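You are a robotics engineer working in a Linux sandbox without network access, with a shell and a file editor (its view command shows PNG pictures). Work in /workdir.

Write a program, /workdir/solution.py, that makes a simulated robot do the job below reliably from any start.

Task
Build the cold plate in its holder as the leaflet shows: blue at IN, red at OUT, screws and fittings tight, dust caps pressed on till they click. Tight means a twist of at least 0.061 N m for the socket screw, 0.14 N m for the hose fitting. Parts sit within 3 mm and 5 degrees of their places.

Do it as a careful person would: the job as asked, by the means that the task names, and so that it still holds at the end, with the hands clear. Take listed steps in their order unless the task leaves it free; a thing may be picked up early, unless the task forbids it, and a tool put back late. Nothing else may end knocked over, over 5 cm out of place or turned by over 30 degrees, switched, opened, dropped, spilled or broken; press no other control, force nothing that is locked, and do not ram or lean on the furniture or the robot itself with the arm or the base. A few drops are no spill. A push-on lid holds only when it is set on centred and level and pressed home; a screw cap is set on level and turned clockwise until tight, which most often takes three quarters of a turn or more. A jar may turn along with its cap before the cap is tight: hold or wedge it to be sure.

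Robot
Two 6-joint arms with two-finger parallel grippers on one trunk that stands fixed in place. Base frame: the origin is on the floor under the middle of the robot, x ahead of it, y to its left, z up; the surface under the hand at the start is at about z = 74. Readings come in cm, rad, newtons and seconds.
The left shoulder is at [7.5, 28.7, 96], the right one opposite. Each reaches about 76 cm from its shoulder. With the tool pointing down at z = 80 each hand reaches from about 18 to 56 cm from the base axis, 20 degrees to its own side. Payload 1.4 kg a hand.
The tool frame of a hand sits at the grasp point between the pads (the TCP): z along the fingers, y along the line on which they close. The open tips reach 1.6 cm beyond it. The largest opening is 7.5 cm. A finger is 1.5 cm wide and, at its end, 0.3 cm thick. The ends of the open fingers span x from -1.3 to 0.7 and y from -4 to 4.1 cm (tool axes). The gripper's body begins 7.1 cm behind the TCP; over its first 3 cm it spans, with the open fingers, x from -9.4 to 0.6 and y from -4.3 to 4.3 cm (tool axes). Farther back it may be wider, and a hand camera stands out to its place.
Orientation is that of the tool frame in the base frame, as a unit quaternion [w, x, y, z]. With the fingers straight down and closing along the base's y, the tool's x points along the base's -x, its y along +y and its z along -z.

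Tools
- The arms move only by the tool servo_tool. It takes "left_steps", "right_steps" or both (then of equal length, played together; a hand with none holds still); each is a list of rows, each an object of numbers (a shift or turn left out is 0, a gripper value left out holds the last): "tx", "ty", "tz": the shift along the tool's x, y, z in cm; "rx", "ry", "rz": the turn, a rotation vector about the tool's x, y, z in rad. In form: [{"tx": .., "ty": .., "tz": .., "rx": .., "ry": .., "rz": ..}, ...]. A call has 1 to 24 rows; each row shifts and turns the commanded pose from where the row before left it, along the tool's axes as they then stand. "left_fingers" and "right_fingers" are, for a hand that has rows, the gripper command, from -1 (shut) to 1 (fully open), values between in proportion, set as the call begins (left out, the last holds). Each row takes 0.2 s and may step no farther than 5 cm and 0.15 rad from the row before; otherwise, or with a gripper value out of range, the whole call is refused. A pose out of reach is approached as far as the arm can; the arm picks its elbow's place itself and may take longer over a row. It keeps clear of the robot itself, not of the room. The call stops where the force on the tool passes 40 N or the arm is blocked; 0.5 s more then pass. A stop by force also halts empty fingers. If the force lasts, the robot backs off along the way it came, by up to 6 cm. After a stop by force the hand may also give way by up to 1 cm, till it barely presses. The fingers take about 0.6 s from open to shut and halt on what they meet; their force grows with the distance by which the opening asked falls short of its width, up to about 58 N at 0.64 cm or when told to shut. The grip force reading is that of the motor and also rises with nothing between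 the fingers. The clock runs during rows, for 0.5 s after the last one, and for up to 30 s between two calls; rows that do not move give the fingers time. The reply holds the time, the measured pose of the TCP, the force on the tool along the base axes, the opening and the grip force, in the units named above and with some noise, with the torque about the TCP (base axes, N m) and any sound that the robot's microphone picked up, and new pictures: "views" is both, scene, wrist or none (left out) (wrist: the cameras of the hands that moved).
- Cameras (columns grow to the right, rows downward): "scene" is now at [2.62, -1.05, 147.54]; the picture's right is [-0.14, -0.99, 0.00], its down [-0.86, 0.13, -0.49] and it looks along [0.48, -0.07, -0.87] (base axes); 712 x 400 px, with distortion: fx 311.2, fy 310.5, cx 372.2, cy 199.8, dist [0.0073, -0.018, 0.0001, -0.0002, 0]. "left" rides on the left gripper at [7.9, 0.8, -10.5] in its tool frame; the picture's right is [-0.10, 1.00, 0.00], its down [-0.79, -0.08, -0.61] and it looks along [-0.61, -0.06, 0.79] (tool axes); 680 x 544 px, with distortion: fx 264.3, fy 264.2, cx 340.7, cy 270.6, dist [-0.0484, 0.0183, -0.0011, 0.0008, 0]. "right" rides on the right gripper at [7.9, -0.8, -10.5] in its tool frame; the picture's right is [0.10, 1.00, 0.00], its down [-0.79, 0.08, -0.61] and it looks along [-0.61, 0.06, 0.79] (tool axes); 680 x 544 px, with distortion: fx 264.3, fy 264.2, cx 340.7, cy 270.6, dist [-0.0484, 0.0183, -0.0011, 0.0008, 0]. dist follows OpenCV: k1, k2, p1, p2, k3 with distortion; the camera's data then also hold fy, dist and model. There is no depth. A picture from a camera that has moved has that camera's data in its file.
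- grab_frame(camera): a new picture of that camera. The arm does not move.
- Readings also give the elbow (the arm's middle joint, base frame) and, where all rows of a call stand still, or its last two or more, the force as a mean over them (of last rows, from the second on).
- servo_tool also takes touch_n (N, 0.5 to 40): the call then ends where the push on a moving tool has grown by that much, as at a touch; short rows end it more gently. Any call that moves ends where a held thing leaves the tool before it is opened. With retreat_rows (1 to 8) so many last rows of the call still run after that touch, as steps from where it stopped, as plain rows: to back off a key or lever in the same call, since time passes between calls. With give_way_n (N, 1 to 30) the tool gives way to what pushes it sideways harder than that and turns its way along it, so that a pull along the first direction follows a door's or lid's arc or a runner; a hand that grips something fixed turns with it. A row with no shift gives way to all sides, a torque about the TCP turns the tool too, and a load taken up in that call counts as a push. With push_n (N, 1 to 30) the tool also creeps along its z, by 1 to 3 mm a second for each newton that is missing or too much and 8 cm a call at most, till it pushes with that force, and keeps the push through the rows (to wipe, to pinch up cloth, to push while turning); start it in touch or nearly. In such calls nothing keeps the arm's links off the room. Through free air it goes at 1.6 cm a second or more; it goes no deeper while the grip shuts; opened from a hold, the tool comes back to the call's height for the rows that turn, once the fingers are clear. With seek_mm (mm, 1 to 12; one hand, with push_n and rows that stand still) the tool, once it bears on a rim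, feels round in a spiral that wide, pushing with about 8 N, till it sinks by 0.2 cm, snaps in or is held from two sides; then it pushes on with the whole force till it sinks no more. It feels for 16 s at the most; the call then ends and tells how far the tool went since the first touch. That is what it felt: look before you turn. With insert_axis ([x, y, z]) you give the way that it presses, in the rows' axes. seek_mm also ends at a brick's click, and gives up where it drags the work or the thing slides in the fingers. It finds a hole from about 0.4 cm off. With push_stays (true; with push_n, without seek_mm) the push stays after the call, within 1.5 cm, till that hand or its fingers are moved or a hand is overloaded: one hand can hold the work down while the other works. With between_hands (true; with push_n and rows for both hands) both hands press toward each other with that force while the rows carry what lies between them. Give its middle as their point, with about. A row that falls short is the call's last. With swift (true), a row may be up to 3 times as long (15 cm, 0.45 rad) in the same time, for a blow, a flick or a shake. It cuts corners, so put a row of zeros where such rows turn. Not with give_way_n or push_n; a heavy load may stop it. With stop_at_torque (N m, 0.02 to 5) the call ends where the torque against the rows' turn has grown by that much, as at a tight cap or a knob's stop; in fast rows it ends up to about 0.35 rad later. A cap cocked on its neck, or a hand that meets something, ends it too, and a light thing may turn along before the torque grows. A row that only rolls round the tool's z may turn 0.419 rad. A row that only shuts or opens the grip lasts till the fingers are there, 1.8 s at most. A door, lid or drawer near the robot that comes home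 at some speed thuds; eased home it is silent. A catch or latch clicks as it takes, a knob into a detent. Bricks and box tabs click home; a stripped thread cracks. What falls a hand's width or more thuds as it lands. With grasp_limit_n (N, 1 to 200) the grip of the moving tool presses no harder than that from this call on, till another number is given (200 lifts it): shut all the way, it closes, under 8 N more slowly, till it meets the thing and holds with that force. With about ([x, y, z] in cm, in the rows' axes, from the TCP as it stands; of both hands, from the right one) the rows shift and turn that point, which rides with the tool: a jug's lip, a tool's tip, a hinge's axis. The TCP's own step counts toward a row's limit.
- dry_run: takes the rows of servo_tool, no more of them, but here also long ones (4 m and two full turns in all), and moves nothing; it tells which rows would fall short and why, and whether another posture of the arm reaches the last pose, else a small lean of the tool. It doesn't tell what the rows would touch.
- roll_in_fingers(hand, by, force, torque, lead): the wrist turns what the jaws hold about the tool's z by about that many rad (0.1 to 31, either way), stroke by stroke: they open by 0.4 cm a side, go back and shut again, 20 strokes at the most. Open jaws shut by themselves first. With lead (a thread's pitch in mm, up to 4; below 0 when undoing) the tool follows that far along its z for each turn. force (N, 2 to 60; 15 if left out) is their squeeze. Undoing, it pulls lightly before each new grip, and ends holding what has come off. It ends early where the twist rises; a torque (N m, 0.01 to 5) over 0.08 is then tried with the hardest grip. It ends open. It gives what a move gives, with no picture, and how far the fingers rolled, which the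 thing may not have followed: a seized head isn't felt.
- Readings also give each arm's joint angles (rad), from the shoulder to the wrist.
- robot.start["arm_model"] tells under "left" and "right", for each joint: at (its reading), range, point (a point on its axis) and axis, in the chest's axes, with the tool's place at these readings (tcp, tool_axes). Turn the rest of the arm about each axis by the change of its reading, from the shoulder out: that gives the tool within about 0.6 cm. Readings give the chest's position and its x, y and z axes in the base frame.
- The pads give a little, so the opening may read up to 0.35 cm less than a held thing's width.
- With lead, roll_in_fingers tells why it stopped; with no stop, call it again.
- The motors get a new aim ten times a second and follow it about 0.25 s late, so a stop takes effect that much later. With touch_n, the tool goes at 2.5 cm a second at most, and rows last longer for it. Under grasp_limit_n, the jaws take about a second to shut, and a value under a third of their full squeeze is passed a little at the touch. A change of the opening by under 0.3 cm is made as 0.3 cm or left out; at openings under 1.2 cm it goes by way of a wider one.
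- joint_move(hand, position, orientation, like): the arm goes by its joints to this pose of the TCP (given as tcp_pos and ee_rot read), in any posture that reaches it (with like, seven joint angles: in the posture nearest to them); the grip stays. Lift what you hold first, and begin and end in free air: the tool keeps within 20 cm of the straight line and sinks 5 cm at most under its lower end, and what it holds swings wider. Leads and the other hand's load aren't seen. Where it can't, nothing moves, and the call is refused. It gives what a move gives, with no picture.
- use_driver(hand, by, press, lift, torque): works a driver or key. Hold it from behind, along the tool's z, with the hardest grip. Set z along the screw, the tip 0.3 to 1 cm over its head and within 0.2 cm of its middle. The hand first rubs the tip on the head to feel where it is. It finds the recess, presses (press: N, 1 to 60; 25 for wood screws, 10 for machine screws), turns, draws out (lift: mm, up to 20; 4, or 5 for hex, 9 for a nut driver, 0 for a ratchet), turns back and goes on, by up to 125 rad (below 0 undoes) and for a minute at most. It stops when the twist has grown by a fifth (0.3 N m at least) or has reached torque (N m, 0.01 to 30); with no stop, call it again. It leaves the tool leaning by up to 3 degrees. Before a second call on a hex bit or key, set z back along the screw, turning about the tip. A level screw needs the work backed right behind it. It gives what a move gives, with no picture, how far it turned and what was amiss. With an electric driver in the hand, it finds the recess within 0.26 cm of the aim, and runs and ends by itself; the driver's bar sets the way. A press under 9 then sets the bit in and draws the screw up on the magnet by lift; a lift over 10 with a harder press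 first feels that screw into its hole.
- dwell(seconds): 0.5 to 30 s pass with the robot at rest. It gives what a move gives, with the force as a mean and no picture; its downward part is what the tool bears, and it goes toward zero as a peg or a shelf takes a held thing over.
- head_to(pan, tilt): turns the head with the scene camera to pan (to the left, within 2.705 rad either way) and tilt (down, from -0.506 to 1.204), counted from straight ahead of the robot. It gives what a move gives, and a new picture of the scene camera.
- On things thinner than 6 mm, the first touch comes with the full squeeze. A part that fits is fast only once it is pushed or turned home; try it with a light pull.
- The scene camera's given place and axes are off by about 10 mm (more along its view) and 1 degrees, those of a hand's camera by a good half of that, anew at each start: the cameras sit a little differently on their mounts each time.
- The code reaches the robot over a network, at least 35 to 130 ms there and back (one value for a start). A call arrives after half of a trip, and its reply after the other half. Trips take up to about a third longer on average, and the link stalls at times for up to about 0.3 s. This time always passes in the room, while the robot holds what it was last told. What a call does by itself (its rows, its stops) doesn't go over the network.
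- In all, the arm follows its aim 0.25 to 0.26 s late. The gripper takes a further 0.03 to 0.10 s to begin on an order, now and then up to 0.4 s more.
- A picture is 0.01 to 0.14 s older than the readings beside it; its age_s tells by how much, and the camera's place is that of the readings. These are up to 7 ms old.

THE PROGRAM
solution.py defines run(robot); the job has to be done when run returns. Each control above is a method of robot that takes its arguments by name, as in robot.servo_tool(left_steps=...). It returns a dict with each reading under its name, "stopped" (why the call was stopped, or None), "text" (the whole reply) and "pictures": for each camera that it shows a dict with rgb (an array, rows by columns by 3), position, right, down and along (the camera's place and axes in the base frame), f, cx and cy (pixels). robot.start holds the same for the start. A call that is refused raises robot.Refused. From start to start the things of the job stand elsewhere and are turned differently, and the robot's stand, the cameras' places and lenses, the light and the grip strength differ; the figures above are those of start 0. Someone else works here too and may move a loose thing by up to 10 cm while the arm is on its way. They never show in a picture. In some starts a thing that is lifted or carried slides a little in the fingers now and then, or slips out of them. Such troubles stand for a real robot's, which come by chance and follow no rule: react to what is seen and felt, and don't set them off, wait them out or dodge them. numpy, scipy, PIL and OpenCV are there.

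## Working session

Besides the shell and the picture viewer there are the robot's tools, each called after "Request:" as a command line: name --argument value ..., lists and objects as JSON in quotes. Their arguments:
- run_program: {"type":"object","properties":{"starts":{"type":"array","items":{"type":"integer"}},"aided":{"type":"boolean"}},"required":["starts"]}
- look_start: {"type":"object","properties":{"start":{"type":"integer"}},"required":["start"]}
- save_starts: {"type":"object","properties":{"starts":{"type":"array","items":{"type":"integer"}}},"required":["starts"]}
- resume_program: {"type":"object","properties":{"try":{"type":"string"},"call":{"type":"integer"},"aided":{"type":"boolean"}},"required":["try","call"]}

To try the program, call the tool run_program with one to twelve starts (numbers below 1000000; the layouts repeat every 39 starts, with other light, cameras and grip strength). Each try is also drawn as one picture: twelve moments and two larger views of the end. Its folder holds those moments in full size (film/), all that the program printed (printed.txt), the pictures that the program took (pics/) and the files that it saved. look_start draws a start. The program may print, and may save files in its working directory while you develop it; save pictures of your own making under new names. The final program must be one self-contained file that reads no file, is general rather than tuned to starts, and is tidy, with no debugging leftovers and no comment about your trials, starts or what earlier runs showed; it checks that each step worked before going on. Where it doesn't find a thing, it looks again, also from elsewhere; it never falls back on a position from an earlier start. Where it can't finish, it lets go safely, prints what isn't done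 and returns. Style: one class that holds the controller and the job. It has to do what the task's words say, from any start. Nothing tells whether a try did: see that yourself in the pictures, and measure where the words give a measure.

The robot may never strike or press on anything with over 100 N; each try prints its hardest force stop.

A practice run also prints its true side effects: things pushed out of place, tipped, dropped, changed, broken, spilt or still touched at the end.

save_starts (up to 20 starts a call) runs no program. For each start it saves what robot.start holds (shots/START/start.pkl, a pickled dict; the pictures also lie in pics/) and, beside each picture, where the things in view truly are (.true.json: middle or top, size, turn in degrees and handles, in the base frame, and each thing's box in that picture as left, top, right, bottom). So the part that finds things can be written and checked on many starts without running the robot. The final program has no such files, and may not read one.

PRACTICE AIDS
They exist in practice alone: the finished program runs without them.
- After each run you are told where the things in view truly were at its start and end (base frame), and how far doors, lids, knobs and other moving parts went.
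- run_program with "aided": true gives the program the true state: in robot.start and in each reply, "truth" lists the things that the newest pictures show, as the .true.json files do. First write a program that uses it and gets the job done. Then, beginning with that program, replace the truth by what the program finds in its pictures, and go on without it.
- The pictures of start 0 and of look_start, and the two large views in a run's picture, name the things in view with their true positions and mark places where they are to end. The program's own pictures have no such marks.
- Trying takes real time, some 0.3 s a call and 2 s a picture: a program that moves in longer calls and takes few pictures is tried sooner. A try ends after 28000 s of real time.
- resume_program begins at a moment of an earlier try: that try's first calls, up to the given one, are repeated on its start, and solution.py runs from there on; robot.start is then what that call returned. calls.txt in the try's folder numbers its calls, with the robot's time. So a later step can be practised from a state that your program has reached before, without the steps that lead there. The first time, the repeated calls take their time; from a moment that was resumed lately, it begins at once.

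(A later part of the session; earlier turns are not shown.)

```bash
cd /workdir && cat src/70_job.py
```

```text
    # ---- mounting ----------------------------------------------------------------------------

    def mount(self, hand, seats):
        """Sets the held part into the handiest of the seats and lets go."""
        arm, shape, eyes = self.arms[hand], self.arms[hand].held.shape, [hand]
        around = self.surroundings(hand, close=True, alone=True)
        seat = max(seats, key=lambda T: self.handiness(arm.grip, handover(shape, T), around))
        hover = shifted(seat, shape.gate * EZ)
        self.travel(hand, shifted(hover, 2.8 * EZ) @ inverse(arm.grasp))
        self.slide(hand, shifted(hover, 1.2 * EZ) @ inverse(arm.grasp), 0.7)
        if self.witness(OTHER[hand], apply(hover, 0.3 * shape.height * EZ)):
            eyes.insert(0, OTHER[hand])
        for _ in range(4):
            self.line_up(hand, hover, eyes, shape.within)
            self.clicked = False
            if self.peck(hand, seat) if shape.snug else self.insert(hand, shifted(seat, shape.drop * EZ)):
                self.check_grasp(hand, *(self.anchor(eye, self.look(eye)) for eye in eyes), doubt=0.22)
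                aside, above = misfit(arm.held, seat)
                if self.clicked or max(aside, above - max(shape.drop, 0) - 0.11) < shape.slack:
                    return self.finish(hand, seat)
            self.slide(hand, shifted(hover, 0.8 * EZ) @ inverse(arm.grasp), 0.5, push=0)
        raise RuntimeError(f"the {arm.held.kind} does not go into its seat")

    def peck(self, hand, seat):
        """Sets a snug part down lightly, again and again with a bettered aim, until it lands in its pocket; tells if it has."""
        grasp, bias = self.arms[hand].grasp, -0.05 * EZ
        for _ in range(12):
            self.move(hand, self.descent(hand, shifted(seat, bias) @ inverse(grasp)), push=0)
            miss = offset(seat, self.tool(hand) @ grasp)[:3] - POCKET_DEPTH * EZ
            if norm(miss[:2]) < 0.06 and miss[2] < 0.06:
                self.sink(hand, 0.6)
                return True
            bias = bias - 0.4 * miss
        return False

    def insert(self, hand, goal):
        """Lets the held part down to its goal, working it in where it sticks; tells if it has come so far."""
        arm = self.arms[hand]
        T = goal @ inverse(arm.grasp)
        self.lower(hand, T[2, 3])
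        for radius, push in arm.held.shape.circles:
            if self.tool(hand)[2, 3] > T[2, 3] + 0.2:
                self.circle(hand, T, radius, push)
        return self.clicked or self.tool(hand)[2, 3] < T[2, 3] + 0.28

    def finish(self, hand, seat):
        """Lets go of a part in its seat. A cap is first pressed on till it clicks, a fin is pressed home afterwards."""
        thing = self.arms[hand].held
        if "cap" in thing.kind:
            self.let_go(hand)
            self.set_fingers(hand, 0, 40)
            self.press(hand, thing.shape.press)
            thing.T, thing.fitted = seat, self.clicked
        self.release(hand)
        if thing.kind == "fin":
            thing.T = seat
            self.press_home(hand, thing)

    def press_home(self, hand, thing):
        """Presses on a part's top with the fingertips, the hand in line with the arm and as upright as it can be."""
        point, self.clicked = apply(thing.T, thing.shape.height * EZ), False
        poses = [grip_pose(point, point[2], self.bearing(hand, point), lean) for lean in np.arange(0, 0.9, 0.05)]
        T = max(poses, key=lambda T: self.comfort(hand, T) - 10 * T[2, 2])
        self.park(OTHER[hand])
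        self.travel(hand, shifted(T, 2 * EZ), 0.4)
        self.anchor(hand, self.look(hand))
        self.settle(hand, shifted(T, 0.5 * EZ), 0.2, PINCH, 0)
        self.lower(hand, T[2, 3] - 0.2, 0.4)
        self.press(hand, thing.shape.press)
        self.slide(hand, shifted(T, 3.5 * EZ), 1.0)

    def gauge(self, thing, seat):
        """Measures from near how far a part is beside its seat and how far over it."""
        thing.T, spread = seat, (0.15, 0.15, 0.2, 0.04, 0.04, 0.04)
        views = self.close_views(thing, slope=0.7)
        guesses = [shifted(seat, rise * EZ) for rise in (0, 0.3, 0.6)]
        guesses.append(self.match(thing, views, guesses + perched_poses(thing), 2.8, spread).T)
        fits = [fit_pose(views, T, self.outline(thing, at=T), spread, (5, 3, 2, 2)) for T in guesses if views]
        fit = max(fits, key=lambda fit: fit.score + 0.08 * (fit is fits[0]), default=None)
        if not fit or fit.score < 0.45:
            return np.inf, np.inf
        thing.T = fit.T
        return misfit(thing, seat)

    def check_seat(self, thing, seats):
        """Counts the part in if it is seen to sit in one of the seats. A push fit that stands proud is first pressed again."""
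        seat = min(seats, key=lambda T: norm(offset(thing.T, T)))
        if thing.fitted or norm(seat[:3, 3] - thing.T[:3, 3]) > 2.5:
            return
        aside, above = self.gauge(thing, seat)
        if thing.shape.press and aside < 0.3 and above > thing.shape.slack:
            self.press_home(nearer_hand(middle(thing)), thing)
            aside, above = (0, 0) if self.clicked else self.gauge(thing, seat)
        thing.fitted = aside < 0.3 and above < thing.shape.slack
        if thing.fitted:
            thing.T = seat if thing.shape.profile else flat(*thing.T[:2, 3], seat[2, 3], yaw_of(thing.T[:3, 0]))

    # ---- tightening --------------------------------------------------------------------------

    def strokes(self, thing):
        """The hand and the tool poses of the handiest clockwise stroke round a screw or a fitting."""
        thread, point, options = THREADS[thing.kind], thing.T[:3, 3], []
        tips = self.known("manifold")[0].T[2, 3] + MANIFOLD_HEIGHT + thread.tips
        for hand, lean in itertools.product(HANDS, np.arange(-0.1, 1, 0.15)):
            around = self.surroundings(hand, True, thing, alone=True)
            poses = [grip_pose(point, tips, self.bearing(hand, point) + turn, lean) for turn in STROKE_STEP * np.arange(11, -12, -1)]
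            for free, run in itertools.groupby(poses, lambda T: self.ease(hand, T, thread.width + 1.3, around) > 2.4):
                run = list(run)
                if free and len(run) > 4:
                    options.append((len(run) - 12 * abs(lean - 0.2) + 3 * self.comfort(hand, np.array(run)).mean(), hand, run))
        if not options:
            raise RuntimeError(f"no hand has room to turn the {thing.kind}")
        return max(options, key=lambda option: option[0])[1:]

    def twisted(self, hand, thing):
        """Tells if the hand reads well more than the tight twist, beyond what it reads while the part runs free."""
        limit = np.clip(np.median(thing.twists), 0.04, 0.09) + 1.25 * THREADS[thing.kind].torque
        readings = [self.now[hand + "_ft_torque"][2]]
        while len(readings) < 3 and np.mean(readings) > limit - 0.015:
            readings.append(self.call("dwell", seconds=0.5)[hand + "_ft_torque"][2])
        return np.mean(readings) > limit

    def tighten(self, thing):
        """Turns a screw or a fitting down with the fingertips, the last of the way in short steps, until it twice feels tight."""
        thread, (hand, arc) = THREADS[thing.kind], self.strokes(thing)
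        opening, run_in, signs = thread.width + 1.1, 2 * math.pi * thread.turns - 0.5, 0
        self.park(OTHER[hand])
        self.travel(hand, shifted(arc[0], 3.5 * EZ), opening)
        self.anchor(hand, self.look(hand))
        self.settle(hand, shifted(arc[0], 1.6 * EZ), 0.2, PINCH, 0)
        for _ in range(int((max(run_in - thing.turned, 0) + 12) / STROKE_STEP / len(arc))):
            if norm(offset(self.tool(hand) @ pose(PINCH), arc[0] @ pose(PINCH))[:3] * (1, 1, 0.3)) > 0.17:
                self.settle(hand, shifted(arc[0], 0.1 * EZ), 0.1, PINCH, 0)
            self.lower(hand, arc[0][2, 3] + 0.07, 0.4)
            firm = thing.turned + STROKE_STEP * len(arc) > run_in
            if not -0.45 < self.set_fingers(hand, 0, 200 if firm else 30, thread.width - 0.1) - thread.width < 0.2:
                raise RuntimeError(f"the fingers have missed the {thing.kind}")
            done = 0
            while done < len(arc) - 1 and signs < 2:
                stop = min(done + max(2, int((run_in - thing.turned) / STROKE_STEP)), len(arc) - 1)
                stopped = self.move(hand, [self.solve(hand, T) for T in arc[done + 1:stop + 1]], push=0)["stopped"]
                stop = int(np.argmin([norm(offset(self.tool(hand), T)[3:]) for T in arc])) if stopped else stop
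                thing.turned, done = thing.turned + (stop - done) * STROKE_STEP, stop
                if stopped:
                    break
                if thing.turned < run_in:
                    thing.twists.append(self.now[hand + "_ft_torque"][2])
                else:
                    signs += self.twisted(hand, thing)
            if signs == 2:
                thing.T = shifted(thing.T, -thread.way * EZ)
                return self.release(hand, 1.1)
            self.set_fingers(hand, opening)
            self.move(hand, [self.solve(hand, T) for T in arc[done::-1]])
        raise RuntimeError(f"the {thing.kind} does not come tight")

    # ---- the job -----------------------------------------------------------------------------

    def recover(self):
        """After a mishap: lifts the hands off the work, and lays what one still holds on the table."""
        for hand, arm in self.arms.items():
            if self.tool(hand)[2, 3] < TABLE + 9:
                if not arm.held:
                    self.set_fingers(hand, self.opening(hand) + 0.6)
                self.move(hand, [self.raised(hand, self.tool(hand), self.tool(hand)[2, 3] + rise) for rise in (1, 2, 3)], push=0)
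        for hand, arm in self.arms.items():
            if arm.held:
                self.park(OTHER[hand])
                around = {hand: self.surroundings(hand)}
                elsewhere = arm.held.shape.profile or norm(arm.grip.origin[:3, 3] - middle(self.holder)) < 11
                place = self.detour(arm.held, [arm.grip], [], around, around)[1] if elsewhere else None
                self.set_down(hand, arm.grip.origin if place is None else place)

    def shift(self, thing, seats=()):
        """Moves a loose thing on toward a seat, or with none to a free part of the table; tells if there was a way to try."""
        thing.sure, thing.tries = False, thing.tries + 1
        if thing.tries % 4 == 0 and self.nudge(thing):
            return True
        grip, place = self.plan(thing, [handover(thing.shape, seat) for seat in seats])
        if grip and self.take(thing, grip):
            thing.tries, self.workpiece = 0, thing if seats else self.workpiece
            self.mount(grip.hand, seats) if place is None else self.set_down(grip.hand, place)
        return grip is not None

    def loose(self):
        """All the parts that are still to be mounted, each measured where it lies now."""
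        return [thing for kind in PARTS if not all(t.fitted for t in self.known(kind)) for thing in self.locate(kind)]

    def advance(self, kind, seats):
        """Does the next thing toward having such a part in a seat: clears the holder, makes room, regrips or mounts."""
        parts, loose = self.locate(kind), self.loose()
        for thing in loose:
            x, y, _ = apply(inverse(self.holder.T), middle(thing))
            if thing not in parts and abs(y) < 9 and (abs(x) < 6 or x > 0 and kind == "base") and self.shift(thing):
                return
        parts.sort(key=lambda thing: (-self.floor(middle(thing)), thing is not self.workpiece, thing.tries))
        if any(self.shift(thing, seats) for thing in parts):
            return
        gaps = [(norm(middle(thing) - middle(part)), thing) for thing in loose for part in parts if thing not in parts]
        neighbours = [thing for gap, thing in sorted(gaps, key=lambda pair: pair[0])[:3] if gap < 13]
        if not any(map(self.shift, neighbours)) and not any(map(self.nudge, parts)):
            raise RuntimeError(f"the {kind} is not to be " + ("reached" if parts else "found"))

    def install(self, kind, seat, ways=1):
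        """Mounts a part of that kind in the seat, which takes it so many ways round, and gives the part.

        Where the reach is short, a plate may be set down canted on one of its long edges.
        """
        for thing in self.known(kind):
            if thing.fitted and norm(thing.T[:2, 3] - seat[:2, 3]) < 1:
                return thing
        seats, self.workpiece = [seat @ flat(0, 0, 0, 2 * math.pi * k / ways) for k in range(ways)], None
        canted = [turned_about(T, apply(T, side * PLATE[1] * EY), -0.08 * side * T[:3, 0])
                  for T in seats for side in (1, -1) if SHAPES[kind].half == PLATE]
        for _ in range(20):
            self.attempt(self.advance, kind, seats + canted)
            if self.workpiece in self.things:
                self.attempt(self.check_seat, self.workpiece, seats)
                if self.workpiece.fitted:
                    return self.workpiece
        raise RuntimeError(f"the {kind} could not be mounted")

    def fasten(self, kind, seat):
        """Has a screw or a fitting tight in its seat; one that falls over before its thread takes is put in again."""
        for _ in range(5):
            thing = self.install(kind, seat, ANY_WAY)
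            if self.attempt(self.tighten, thing):
                return
            if thing.turned < 4:
                thing.fitted = False
                self.insist(self.check_seat, thing, [seat])
                thing.turned *= thing.fitted
        raise RuntimeError(f"the {kind} could not be tightened")

    def attempt(self, step, *arguments):
        """Tells if the step went through; after a mishap it leaves the hands empty and clear."""
        for action in [lambda: step(*arguments)] + [self.recover] * 3:
            try:
                action()
                return action != self.recover
            except (RuntimeError, self.robot.Refused) as mishap:
                print("Mishap:", mishap)
        raise RuntimeError("the hands cannot be freed")

    def prepare(self):
        """Learns the bench and the arms' errors."""
        for hand, arm in self.arms.items():
            self.park(hand)
            arm.errors, arm.sightings = ERROR_MEAN.copy(), []
        self.find_bench()
        for hand in HANDS:
            self.calibrate(hand)
            self.park(hand)

    def insist(self, step, *arguments):
        if not any(self.attempt(step, *arguments) for _ in range(4)):
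            raise RuntimeError(f"the step '{step.__name__}' keeps failing")

    def build(self):
        """Goes through the leaflet's steps in their order."""
        self.insist(self.prepare)
        base = self.install("base", self.holder.T @ flat(0, 0, HOLDER_HEIGHT, -math.pi / 2), 2)
        stack = base.T @ flat(0, 0, BASE_HEIGHT, math.pi * (base.T[:3, 0] @ self.holder.T[:3, 1] > 0))
        self.to_do.remove("base")
        for x in (2.1, -2.1):
            self.install("fin", stack @ pose((x, 0, -POCKET_DEPTH)), 2)
        self.to_do.remove("fins")
        self.install("gasket", stack, 2)
        self.to_do.remove("gasket")
        top = self.install("manifold", stack @ pose(GASKET_HEIGHT * EZ)).T @ pose(MANIFOLD_HEIGHT * EZ)
        self.to_do.remove("manifold")
        holes = [top @ pose((x, y, -SCREW_DEPTH)) for x, y in SCREW_HOLES]
        for hole in holes:
            self.install("screw", hole, ANY_WAY)
        for hole in holes:
            self.fasten("screw", hole)
        self.to_do.remove("screws")
        for colour, x in PORTS.items():
            self.fasten(f"{colour} fitting", top @ pose((x, 0, -FITTING_DEPTH)))
        self.to_do.remove("fittings")
        for colour in PORTS:
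            self.install(f"{colour} cap", self.known(f"{colour} fitting")[0].T @ pose(CAP_SEAT * EZ), ANY_WAY)
        self.to_do.remove("dust caps")

    def work(self):
        """Builds the cold plate as far as it can be built, and takes the hands away."""
        try:
            self.build()
        except (RuntimeError, self.robot.Refused) as trouble:
            print(f"Stopped because {trouble}. Not done: {', '.join(self.to_do)}.")
        with contextlib.suppress(RuntimeError):
            for hand in HANDS:
                self.attempt(self.park, hand)


def run(robot):
    Assembler(robot).work()
```

```bash
cd /workdir && cat src/00_head.py src/40_motion.py src/50_sight.py
```

```text
"""Builds the cold plate in its holder with two soft arms and their hand cameras."""

import contextlib
import functools
import itertools
import math
from types import SimpleNamespace

import cv2
import numpy as np
from scipy.spatial.transform import Rotation

# ----------------------------------------------------------------------------------------------
# The controller and the job
# ----------------------------------------------------------------------------------------------

STIFFNESS = np.array([8000.0, 8000.0, 8000.0, 4000.0, 1000.0, 1000.0])
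FRICTION_BAND = np.array([0.0075, 0.014, 0.009, 0.008, 0.007, 0.006])
SWING_PLAY = 0.0025
STROKE_STEP = 0.135
ANY_WAY = 24


class Assembler:
    """Moves the arms, finds the parts and builds the cold plate."""

    def __init__(self, robot):
        self.robot = robot
        self.now = dict(robot.start)
        self.things, self.nudged = [], []
        self.holder = self.workpiece = None
        self.clicked = False
        self.to_do = ["base", "fins", "gasket", "manifold", "screws", "fittings", "dust caps"]
        self.arms = {hand: SimpleNamespace(
            aim=self.motors(hand), swing=self.motors(hand)[0], way=np.ones(6), sag=np.zeros(6), band=FRICTION_BAND.copy(),
            errors=ERROR_MEAN.copy(), sightings=[], drift=np.eye(4), held=None, grip=None, grasp=None, tried=[])
            for hand in HANDS}

    # ---- readings ----------------------------------------------------------------------------

    def call(self, control, **arguments):
        reply = getattr(self.robot, control)(**arguments)
        self.now.update(reply)
        self.clicked = self.clicked or any(sound in str(reply.get("heard")) for sound in ("snap", "click"))
        return reply

    def motors(self, hand):
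        """The motors' angles, made to agree with the tool position, which is read more finely."""
        T = pose(self.now[hand + "_tcp_pos"], Rotation.from_quat(np.roll(self.now[hand + "_ee_rot"], -1)).as_matrix())
        q = np.delete(self.now[hand + "_joint angles"], 2)
        J = jacobian(hand, q) * np.array([[100], [100], [100], [1000], [1000], [1000]])
        miss = offset(forward(hand, q), T) * (100, 100, 100, 1000, 1000, 1000)
        return q + np.linalg.solve(J.T @ J + 1e6 * np.eye(6), J.T @ miss)

    def joints(self, hand):
        """The joint angles; the first joint follows its motor only once its play is taken up."""
        arm, q = self.arms[hand], self.motors(hand)
        q[0] = arm.swing = np.clip(arm.swing, q[0] - SWING_PLAY, q[0] + SWING_PLAY)
        return q

    def tool(self, hand, q=None):
        arm = self.arms[hand]
        return arm.drift @ true_tool(hand, self.joints(hand) if q is None else q, arm.errors)[0]

    def opening(self, hand):
        return self.now[hand + "_grip_width"]

    def solve(self, hand, T):
        """The joint readings at which the true tool stands at T."""
        arm = self.arms[hand]
        T = inverse(arm.drift) @ T
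        q = joints_for(hand, T) - arm.errors[:6]
        for _ in range(2):
            slopes = true_tool(hand, np.clip(q, JOINT_LOW, JOINT_HIGH), arm.errors)[1]
            q = joints_for(hand, nudged(T, -slopes[:, 6:] @ arm.errors[6:])) - arm.errors[:6]
        return q

    # ---- motion ------------------------------------------------------------------------------

    def drive(self, hand, aims, pace=3.0, **options):
        """Sends the commanded joint angles through the aims, by pace cm a row at most."""
        arm, path = self.arms[hand], [self.arms[hand].aim]
        for aim in aims:
            probes = [forward(hand, q) for q in np.linspace(path[-1], aim, 7)]
            steps = 6 * np.array([offset(A, B) for A, B in itertools.pairwise(probes)])
            count = int(max(norm(steps[:, :3]).max() / pace, norm(steps[:, 3:]).max() / 0.144)) + 1
            path += list(np.linspace(path[-1], aim, count + 1)[1:])
        for first in range(0, len(path) - 1, 24):
            part = path[first:first + 25]
            steps = [inverse(forward(hand, a)) @ forward(hand, b) for a, b in itertools.pairwise(part)]
            rows = [dict(zip(("tx", "ty", "tz", "rx", "ry", "rz"), offset(np.eye(4), D).tolist())) for D in steps]
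            reply = self.call("servo_tool", **{hand + "_steps": rows}, **options)
            arm.aim = part[-1]
            if reply["stopped"]:
                arm.aim = self.joints(hand)
                break
        if arm.held and ("left the tool" in str(reply["stopped"]) or self.opening(hand) < 0.3 * arm.grip.width):
            raise RuntimeError(f"the {self.let_go(hand).kind} has slipped out of the fingers")
        return reply

    def reset_aim(self, hand):
        """Makes the commanded pose the present one, for the robot alters it unannounced where a row falls short."""
        self.arms[hand].aim, self.arms[hand].sag = self.motors(hand), np.zeros(6)
        with contextlib.suppress(self.robot.Refused):
            self.call("joint_move", hand=hand, position=self.now[hand + "_tcp_pos"], orientation=self.now[hand + "_ee_rot"],
                      like=self.now[hand + "_joint angles"])

    def droop(self, hand, q):
        """How far the soft joints give under the weight of the held part."""
        held = self.arms[hand].held
        return (held.shape.weight if held else 0) * jacobian(hand, q)[2] / STIFFNESS

    def move(self, hand, path, pace=3.0, push=None, **options):
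        """Takes the joints along a path, leading each by the lag that its friction is known to cause.

        With push (N) the tool is in touch with something, and the soft joints are wound up to press down so hard.
        """
        arm, aims = self.arms[hand], []
        last, aim, moved = self.joints(hand), arm.aim, np.zeros(6, bool)
        for q in path:
            turning = (q - last) * arm.way < -0.0008
            moving = turning | ((q - last) * arm.way > 0.0003) | (push is not None)
            arm.swing = last[0] if turning[0] else arm.swing
            arm.way = np.where(turning, -arm.way, arm.way)
            aim = np.where(moving, q + arm.sag + self.droop(hand, q) + arm.band * arm.way, aim)
            last, moved = np.where(moving, q, last), moved | moving
            aims.append(np.clip(aim - (push or 0) * jacobian(hand, q)[2] / STIFFNESS, JOINT_LOW - 0.05, JOINT_HIGH + 0.05))
        reply = self.drive(hand, aims, pace, **options)
        if push is None and not reply["stopped"]:
            short = np.clip(last - self.joints(hand), -0.03, 0.03) * moved
            arm.sag = np.clip(arm.sag + 0.5 * short, -0.05, 0.05)
            arm.band = np.clip(arm.band + 0.1 * short * arm.way, 0.6 * FRICTION_BAND, 1.3 * FRICTION_BAND)
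        return reply

    def slide(self, hand, T, pace=1.5, **options):
        """Moves the tool to T in a straight line."""
        start = self.tool(hand)
        step = offset(start, T)
        count = int(max(norm(step[:3]) / (0.8 * pace), norm(step[3:]) / 0.11)) + 1
        path = [self.solve(hand, nudged(start, step * k / count)) for k in range(1, count + 1)]
        return self.move(hand, path, max(pace, 3.0), **options)

    def descent(self, hand, T):
        """The joint path of a short stroke down to T, which every joint begins from the same side each time."""
        path = [self.solve(hand, shifted(T, height * EZ)) for height in (0.6, 0.3, 0)]
        return [path[0] - 0.005 * np.where(np.abs(path[2] - path[0]) > 0.0006, np.sign(path[2] - path[0]), 1)] + path

    def settle(self, hand, T, within=0.06, point=(0.0, 0.0, 0.0), span=3.0):
        """Comes down to T again and again, until a point of the tool lands within so many cm of its place.

        A turn about the vertical counts with the lever span.
        """
        path = self.descent(hand, T)
        for attempt in range(10):
            if attempt % 3 == 0 and np.abs(self.arms[hand].sag).max() > 0.035:
                self.reset_aim(hand)
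            self.move(hand, path)
            miss = offset(self.tool(hand) @ pose(point), T @ pose(point))
            if norm(miss * (1, 1, 0.3, 1, 1, span)) < within * (1 + 0.1 * attempt):
                return True
            if attempt > 3 and norm(miss[:3]) > 0.8:
                raise RuntimeError(f"the {hand} hand is held off its aim")
        return False

    def sink(self, hand, depth):
        """Goes on straight down from where the tool has come to rest, leaving the friction of its joints as it is."""
        arm, T = self.arms[hand], self.tool(hand)
        lead = arm.aim - self.solve(hand, T)
        self.drive(hand, [self.solve(hand, shifted(T, -d * EZ)) + lead for d in np.linspace(0, depth, int(depth / 0.2) + 2)[1:]])

    def set_fingers(self, hand, opening, force=200, width=0.0):
        """Opens the fingers so wide, or shuts them with a limited force on a width, and gives the opening reached."""
        order = {hand + "_fingers": float(np.clip(opening / 3.75 - 1, -1, 1)), "grasp_limit_n": force}
        for _ in range(4):
            before = self.opening(hand)
            self.drive(hand, [self.arms[hand].aim] * 2, **order)
            if min(abs(self.opening(hand) - before), abs(self.opening(hand) - opening - width) - 0.15) < 0.04:
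                break
        return self.opening(hand)

    # ---- keeping clear -----------------------------------------------------------------------

    def balls(self, hand, q, T, opening):
        arm = self.arms[hand]
        local = hand_balls(hand, opening)
        return np.vstack([np.c_[apply(T, local[:, :3]), local[:, 3]],
                          arm_balls(hand, q + arm.errors[:6]) + np.r_[arm.errors[6:9], 0]])

    def surroundings(self, hand, close=False, without=None, alone=False, sunk=0.0):
        """What a hand has to keep off. In close work its fingers may come near the plates; alone, the other arm is away.

        If the other hand holds a part, it needs room to let that down. Fingertips may bear on an assembly that counts as sunk.
        """
        gone = [arm.held for arm in self.arms.values()] + [without]
        boxes = [(shifted(thing.T @ frame, -sunk * thing.fitted * EZ), half, close and thing.fitted and not thing.shape.profile)
                 for thing in self.things if thing not in gone for frame, half in thing.boxes]
        boxes += [(shifted(frame, self.arms[hand].errors[6:9]), half, False) for frame, half in ROBOT_BOXES]
        frames, halves, spared = map(np.array, zip(*boxes))
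        other = OTHER[hand]
        balls = self.balls(other, self.joints(other), self.tool(other), self.opening(other))
        if self.arms[other].held:
            balls = np.vstack([balls, balls[FINGER_BALLS:] - (0, 0, 2.5, 0)])
        return SimpleNamespace(frames=frames, halves=halves, spared=spared, balls=balls[:0] if alone else balls)

    def clearance(self, hand, T, opening, around, q=None):
        """The least gap (cm) round the hand with the tool at T; below zero where the arm cannot stand so."""
        q = self.solve(hand, T) if q is None else q
        if joint_room(q) < 0:
            return joint_room(q) - 10
        balls = self.balls(hand, q, T, opening)
        gaps = box_gaps(balls, around.frames, around.halves)
        gaps[around.spared, :FINGER_BALLS] = np.inf
        between = norm(balls[:, None, :3] - around.balls[:, :3]) - balls[:, 3:] - around.balls[:, 3]
        return min(gaps.min(), between.min(initial=99) - 2.5, (balls[TIP_BALLS:, 2] - balls[TIP_BALLS:, 3]).min() - TABLE)

    def risk(self, hand, path, opening, around):
        """By how much hand and load fall short of a safe margin along the joint path; near its ends less will do."""
        arm = self.arms[hand]

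        def gap(q):
            T = self.tool(hand, q)
            least = self.clearance(hand, T, opening, around, np.clip(q, JOINT_LOW, JOINT_HIGH))
            if not arm.held:
                return least
            load = apply(T @ arm.grasp, np.vstack(box_hulls(arm.held.boxes, 0)))
            return min(least, load[:, 2].min() - TABLE, box_gaps(np.c_[load, np.zeros(len(load))], around.frames, around.halves).min())
        probes = np.vstack([np.linspace(a, b, int(np.abs(b - a).max() / 0.05) + 2) for a, b in itertools.pairwise(path)])
        gaps, way = np.array([gap(q) for q in probes]), np.r_[0, np.cumsum(norm(np.diff(probes, axis=0)))]
        margins = np.minimum(gaps[0] + 6 * way, gaps[-1] + 6 * (way[-1] - way)) - 0.2
        return np.max(np.minimum(margins, 4) - gaps) if gaps.min() > min(margins.min(), 0.1) else np.inf

    def raised(self, hand, T, height):
        """Joints for a pose over T at that height, drawn toward the shoulder where the reach is short."""
        inward = unit((6 - T[0, 3], 30 * SIDE[hand] - T[1, 3], 0))
        lift = max(height - T[2, 3], 0)
        options = [self.solve(hand, shifted(T, lift * (EZ + k * inward))) for k in (0, 0.25, -0.25, 0.5)]
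        return np.clip(max(options, key=lambda q: min(joint_room(q), 0)), JOINT_LOW, JOINT_HIGH)

    def route(self, hand, T, opening):
        """A joint path to T and its risk: over the top of everything but no higher than need be, backing off first if it has to."""
        self.arms[hand].drift = np.eye(4)
        start, here, goal, around = self.joints(hand), self.tool(hand), self.solve(hand, T), self.surroundings(hand)
        exits = [here] + [shifted(here, 8 * way) for way in (-here[:3, 2], SIDE[hand] * EY + 0.3 * EZ, 0.3 * EZ - EX)]
        best, least = None, np.inf
        for first in exits if joint_room(goal) > -0.08 else ():
            up, down = [] if first is here else [self.raised(hand, first, 0)], [goal]
            for height in TABLE + np.array([6, 9, 13, 18, 24, 30]):
                up += [self.raised(hand, first, height)] * bool(first[2, 3] < height - 0.5)
                down += [self.raised(hand, T, height)] * bool(T[2, 3] < height - 0.5)
                risk = self.risk(hand, [start] + up + down[::-1], opening, around)
                if risk < least - 0.3:
                    best, least = up + down[::-1], risk
                if least <= 0.3:
                    return best, least
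        return best, least

    def travel(self, hand, T, opening=None):
        """Takes the tool to T by the safest route, the more slowly the less room there is."""
        arm, options = self.arms[hand], {hand + "_fingers": min(opening / 3.75 - 1, 1.0)} if opening else {}
        for _ in range(2):
            path, risk = self.route(hand, T, opening or self.opening(hand))
            if not path or self.move(hand, path, 2.0 if risk > 1 else 3.0 if arm.held else 4.0, **options)["stopped"]:
                break
            if np.abs(arm.aim - self.droop(hand, arm.aim) - self.motors(hand)).max() > 0.05:
                self.reset_aim(hand)
            if norm(offset(self.tool(hand), self.tool(hand, path[-1])) * (1, 1, 1, 10, 10, 10)) < 2.5:
                return
        raise RuntimeError(f"the {hand} arm has no free way to {T[:3, 3].round(1)}")

    def park(self, hand):
        """Takes a hand out to its side; where the other one bars the way, that goes first."""
        places = {h: pose((22, 45 * SIDE[h], 102), attitude(0.7 * SIDE[h], 0.35)) for h in HANDS}
        if norm(offset(self.tool(hand), places[hand])) > 4:
            if not self.route(hand, places[hand], self.opening(hand))[0]:
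                self.travel(OTHER[hand], places[OTHER[hand]])
            self.travel(hand, places[hand])

    def bearing(self, hand, point):
        return math.atan2(point[1] - 30 * SIDE[hand], point[0] - 6)

    # ---- seeing ------------------------------------------------------------------------------

    def look(self, hand):
        """A new view from a hand's camera, with the grippers masked out."""
        arm = self.arms[hand]
        view = make_view(self.call("grab_frame", camera=hand)["pictures"][hand])
        view.q, view.opening = self.joints(hand), self.opening(hand)
        self.place_view(hand, view)
        self.mask(view, self.tool(OTHER[hand]), gripper_hulls(self.opening(OTHER[hand])))
        if arm.held:
            arm.held.T = view.tool @ arm.grasp
        return view

    def place_view(self, hand, view):
        errors = self.arms[hand].errors
        view.tool = self.arms[hand].drift @ true_tool(hand, view.q, errors)[0]
        view.T = view.tool @ camera_mount(hand, errors)
        view.hidden[4:-4, 4:-4] = 0
        self.mask(view, view.tool, gripper_hulls(view.opening))

    @staticmethod
    def mask(view, T, hulls):
        for hull in hulls:
            points = apply(T, hull)
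            pixels = project(view, points[(points - view.T[:3, 3]) @ view.T[:3, 2] > 1])
            if len(pixels) > 2:
                outline = cv2.convexHull(np.rint(pixels).astype(np.int32))
                cv2.fillConvexPoly(view.hidden, outline, 255)
                cv2.polylines(view.hidden, [outline], True, 255, 3)

    def outlook(self, hand, point, heading, lean, distance):
        """The clear tool pose nearest to that heading and lean from which the camera sees the point past the fingers."""
        radial = self.bearing(hand, point)
        for share, extra in sorted(itertools.product((1, 0.7, 0.4, 0), (0, 0.15, -0.15, 0.3, -0.3, 0.5, -0.5, 0.7, -0.7)),
                                   key=lambda option: abs(option[1]) - option[0]):
            T = pose(point, attitude(radial + share * wrap(heading - radial), lean + extra)) @ pose((-2.5, 0, -distance))
            if self.solve(hand, T)[2] > 0.7 and self.clearance(hand, T, 7.5, self.surroundings(hand)) > 2.5:
                return T
        return None

    def vantage(self, hand, point, wish, distance, subject=None):
        """Takes a hand's camera to where it sees the point, along the line of sight that wish rates best; tells if it could."""
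        around = self.surroundings(hand)
        boxes = [(t.T @ frame, half) for t in self.things if t is not subject for frame, half in t.boxes]
        options = itertools.product(self.bearing(hand, point) + np.arange(-1.2, 1.3, 0.3), np.arange(-0.5, 1, 0.15),
                                    ((-0.2, 0), (-0.45, 0), (-0.3, 0.55), (-0.3, -0.55)), (1, 1.2, 1.5, 1.9, 2.4))
        sights, poses = zip(*((attitude(heading, lean) @ unit((*ray, 1)) * distance * stretch, pose(point, attitude(heading, lean)))
                              for heading, lean, ray, stretch in options))
        sights, poses = np.array(sights), np.array(poses) @ pose(-CAMERA)
        poses[:, :3, 3] -= sights
        merits = (wish(unit(sights)) - norm(sights) / distance + 0.25 * self.comfort(hand, poses)
                  - 0.06 * norm(joints_for(hand, poses) - self.joints(hand)))
        radii, barred = around.balls[:, 3] + np.where(np.arange(len(around.balls)) < FINGER_BALLS, 0.1, 0.8), []
        for k in np.argsort(-merits)[:np.isfinite(merits).sum()]:
            line = point - np.outer(np.arange(2, norm(sights[k])), unit(sights[k]))
            if (len(barred) < 8 and all(norm(offset(T, poses[k])) > 5 for T in barred)
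                    and np.all(norm(line[:, None] - around.balls[:, :3]) > radii)
                    and obstructed(point - sights[k], ring_edge(point + 0.2 * EZ, 0.6, ANY, 6)[:, :3], boxes).mean() < 0.4
                    and self.clearance(hand, poses[k], 7.5, around) > 2):
                if self.route(hand, poses[k], 7.5)[0]:
                    self.travel(hand, poses[k], 7.5)
                    return True
                barred.append(poses[k])
        return False

    def witness(self, hand, point):
        """Brings a hand's camera to see the other's load past its fingers and across its line of sight; tells if it could."""
        other, R = self.arms[OTHER[hand]], self.tool(OTHER[hand])[:3, :3]
        load = apply(other.grasp, np.vstack(box_hulls(other.held.boxes, 0))[::4])[:, None]

        def wish(rays):
            out = -rays @ R
            x, _, z = (load + out * ((other.grip.width / 2 - load[..., 1:2] * np.sign(out[:, 1:2])) / (np.abs(out[:, 1:2]) + 0.01))).T
            shown = 1 - on_finger(x, z).mean(1)
            return 1.5 * np.abs(out[:, 1]) + 4 * np.minimum(shown, 0.35) - 2 * np.maximum(rays[:, 2] + 0.5, 0)
        return self.vantage(hand, point, wish, 17, other.held)

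    def calibrate(self, hand):
        """Learns where the camera and the fingers truly are, from views of the fingers and of the holder."""
        arm, centre, views = self.arms[hand], self.holder.T[:3, 3], []
        radial = self.bearing(hand, centre)
        for turn, lean, distance, aside in ((0, 0.3, 19, 0), (0.3, 0.1, 14, 12), (1.2, 0.5, 13, 0), (0.4, 0.85, 14, 0),
                                            (-0.6, 0.8, 14, 0), (-1.2, 0.4, 13, 0), (-0.3, 0.4, 12, -6), (0, 0.5, 11, 0)):
            T = self.outlook(hand, centre + EY * aside * SIDE[hand], radial + turn * SIDE[hand], lean, distance)
            if T is not None:
                self.travel(hand, T)
                views.append(self.look(hand))
        self.calibrate_mount(hand, views)
        for view in views + views[:2]:
            self.place_view(hand, view)
            guesses = [nudged(self.holder.T, np.r_[np.zeros(5), turn]) for turn in (0, 0.05, -0.05, 0.1, -0.1)]
            guesses = [T for _, T in sweep(view, guesses, holder_outline, 5)] if len(arm.sightings) < 3 else guesses
            fits = [fit_pose([view], T, holder_outline, (2, 2, 2, 0.1, 0.1, 0.1), (14, 8, 4, 2, 2)) for T in guesses[:2]]
            fit = max(fits, key=lambda fit: fit.score, default=None)
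            if fit and fit.score > 0.6 and fit.count > 120 and not any(s.q is view.q for s in arm.sightings):
                self.learn(hand, view, fit, self.holder.T)
        if len(arm.sightings) < 5:
            raise RuntimeError(f"the {hand} camera does not make out the holder")

    def calibrate_mount(self, hand, views):
        """The fingers stay dark in every view while the background changes, so the brightest pixels outline them."""
        edges = finger_outline(views[0].opening)
        first = views[0]
        picture = dict(rgb=200 * np.sort([view.image for view in views], 0)[len(views) // 2:].mean(0),
                       f=first.f[0], fy=first.f[1], cx=first.c[0], cy=first.c[1], dist=first.dist)
        view = make_view(picture, camera_mount(hand, ERROR_MEAN))
        view.q = None
        guesses = sweep(view, [pose(view.T[:3, 2] * depth) for depth in np.arange(-1.5, 1.6, 0.3)], lambda eye: edges, 2.2)
        fits = [fit_pose([view], T, lambda eye: edges, (1, 1, 1, 0.02, 0.02, 0.02), (14, 8, 4, 2, 2)) for _, T in guesses[:4]]
        fit = max(fits, key=lambda fit: fit.score)
        if fit.score < 0.6:
            raise RuntimeError(f"the {hand} camera does not make out its fingers")
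        self.learn(hand, view, fit, np.eye(4))

    def learn(self, hand, view, fit, T):
        """Adds a sighting of something that is known to stand at T, and fits the arm's errors to all sightings."""
        arm = self.arms[hand]
        arm.sightings.append(SimpleNamespace(q=view.q, relative=inverse(view.T) @ fit.T, T=T,
                                             noise=np.linalg.inv(fit.info + 1e-3 * np.eye(6))))
        for _ in range(3):
            info = np.diag(ERROR_SPREAD ** -2.0)
            pull = info @ (ERROR_MEAN - arm.errors)
            for sighting in arm.sightings:
                tool, slopes = np.eye(4), np.zeros((6, len(ERROR_MEAN)))
                if sighting.q is not None:
                    tool, slopes = true_tool(hand, sighting.q, arm.errors)
                camera = tool @ camera_mount(hand, arm.errors)
                seen = camera @ sighting.relative
                J = lever(seen[:3, 3] - tool[:3, 3]) @ slopes
                J[:, -6:] = lever(seen[:3, 3] - camera[:3, 3]) @ np.kron(np.eye(2), tool[:3, :3])
                weighted = np.linalg.solve(sighting.noise + 1e-6 * J[:, :6] @ J[:, :6].T, J).T
                info, pull = info + weighted @ J, pull + weighted @ offset(seen, sighting.T)
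            arm.errors = arm.errors + np.linalg.solve(info, pull)

    def outline(self, *things, at=None):
        """The outline of the things, in the first one's frame, less what other things hide; a lifted one shows against any colour."""
        into, pieces = inverse(things[0].T), []
        tinted = not any(arm.held is things[0] and arm.held.shape.profile for arm in self.arms.values())
        for thing in things:
            local = inverse(thing.T if at is None else at)
            boxes = [(local @ t.T @ frame, half) for t in self.things if t is not thing for frame, half in t.boxes]
            pieces.append((thing.shape, into @ thing.T, [box for box in boxes if norm(box[0][:3, 3]) < 13]))

        def edges_from(eye):
            found = []
            for shape, T, boxes in pieces:
                local = apply(inverse(T), eye)
                edges = shape.outline(local)
                edges = edges[~obstructed(local, edges[:, :3], boxes)] if boxes else edges
                found.append(np.hstack([apply(T, edges[:, :3]), edges[:, 3:6] @ T[:3, :3].T,
                                        edges[:, 6:9] @ T[:3, :3].T, tinted * edges[:, 9:]]))
            return np.vstack(found)
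        return edges_from

    def anchor(self, hand, view, point=None):
        """Puts a view right by the holder and its topmost plate, and with it the arm's place, unless it is of a point elsewhere."""
        arm, T = self.arms[hand], self.holder.T
        if point is not None and norm(point - T[:3, 3]) > 10:
            return view
        plate = sorted((t for t in self.assembly() if t.shape.half == PLATE), key=lambda t: t.T[2, 3])[-1:]
        outline, spread = self.outline(self.holder, *plate), (0.1, 0.1, 0.1, 0.004, 0.004, 0.004)
        fit = fit_pose([view], T, outline, spread, (8, 4, 2, 2))
        if fit.score < 0.7:
            shifts = np.array(list(itertools.product(np.arange(-0.9, 0.91, 0.1), repeat=3)))
            guess = shifted(T, shifts[scan([view], T, outline, shifts).argmax()])
            fit = max(fit, fit_pose([view], guess, outline, np.multiply(spread, 2), (12, 8, 4, 2, 2)), key=lambda fit: fit.score)
        for thing in [self.holder] + plate:
            if thing in plate:
                fit = fit_pose([view], thing.T, self.outline(thing), (0.05, 0.05, 0.02, 0.001, 0.001, 0.005), (3, 2))
            if fit.score > 0.45 and fit.count > 40:
                fix = thing.T @ inverse(fit.T)
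                arm.drift, view.T, view.tool = fix @ arm.drift, fix @ view.T, fix @ view.tool
        if arm.held:
            arm.held.T = view.tool @ arm.grasp
        return view

    def match(self, thing, views, guesses, radius, spread, basis=np.eye(6)):
        """The best fit of a thing to the views, from guesses that may be so many cm off in the last view."""
        return best_fit(views, guesses, thing.shape, radius, spread, basis, lambda T: self.outline(thing, at=T))

    def find(self, thing, view):
        """Refines where a loose thing lies; tells if it is still there."""
        fit = self.match(thing, [view], [thing.T], 0.4, (0.12, 0.12, 0.12, 0.01, 0.01, 0.05))
        if fit.score > 0.4:
            thing.T = fit.T
        return fit.score > 0.4

    def check_grasp(self, hand, *views, doubt=0.06):
        """Measures how the held part sits in the fingers, and gives the fit's score; the last view is the hand's own.

        It can slide and turn only in the plane of the pads, and counts as slid if that betters the score by more than doubt.
        One view tells little about depth, so it changes the grasp only where the part has plainly slid.
        """
        arm, tool = self.arms[hand], views[-1].tool
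        pinch, outline = apply(tool, PINCH), self.outline(arm.held)
        basis = lever(arm.held.T[:3, 3] - pinch) @ np.kron(np.eye(2), tool[:3, :3])
        loose = (0.2, 0.05, 0.2, 0.03, 0.1, 0.02)
        fit = fit_pose(views, arm.held.T, outline, loose if len(views) > 1 else (0.02, 0.02, 0.02, 0.01, 0.015, 0.01),
                       (4, 3, 2, 2), basis)
        if fit.score < (0.7 if len(views) > 1 else 0.45):
            steps = np.arange(-0.72, 0.73, 0.06)
            shifts, slides = np.array(list(itertools.product(steps, [0], steps))) @ tool[:3, :3].T, []
            for turn in np.arange(-0.48, 0.49, 0.04):
                T = turned_about(arm.held.T, pinch, tool[:3, 1] * turn)
                merits = scan(views, T, arm.held.shape.outline, shifts) - 0.1 * (norm(shifts) + abs(turn))
                slides.append((merits.max(), shifted(T, shifts[merits.argmax()])))
            for _, T in sorted(slides, key=lambda slide: -slide[0])[:3]:
                slid = fit_pose(views, T, outline, loose, (3, 2, 2), basis)
                fit = slid if slid.score > fit.score + doubt + 0.1 * (len(views) < 2) else fit
        if fit.score > 0.35:
            arm.held.T, arm.grasp = fit.T, inverse(tool) @ fit.T
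        return fit.score
```

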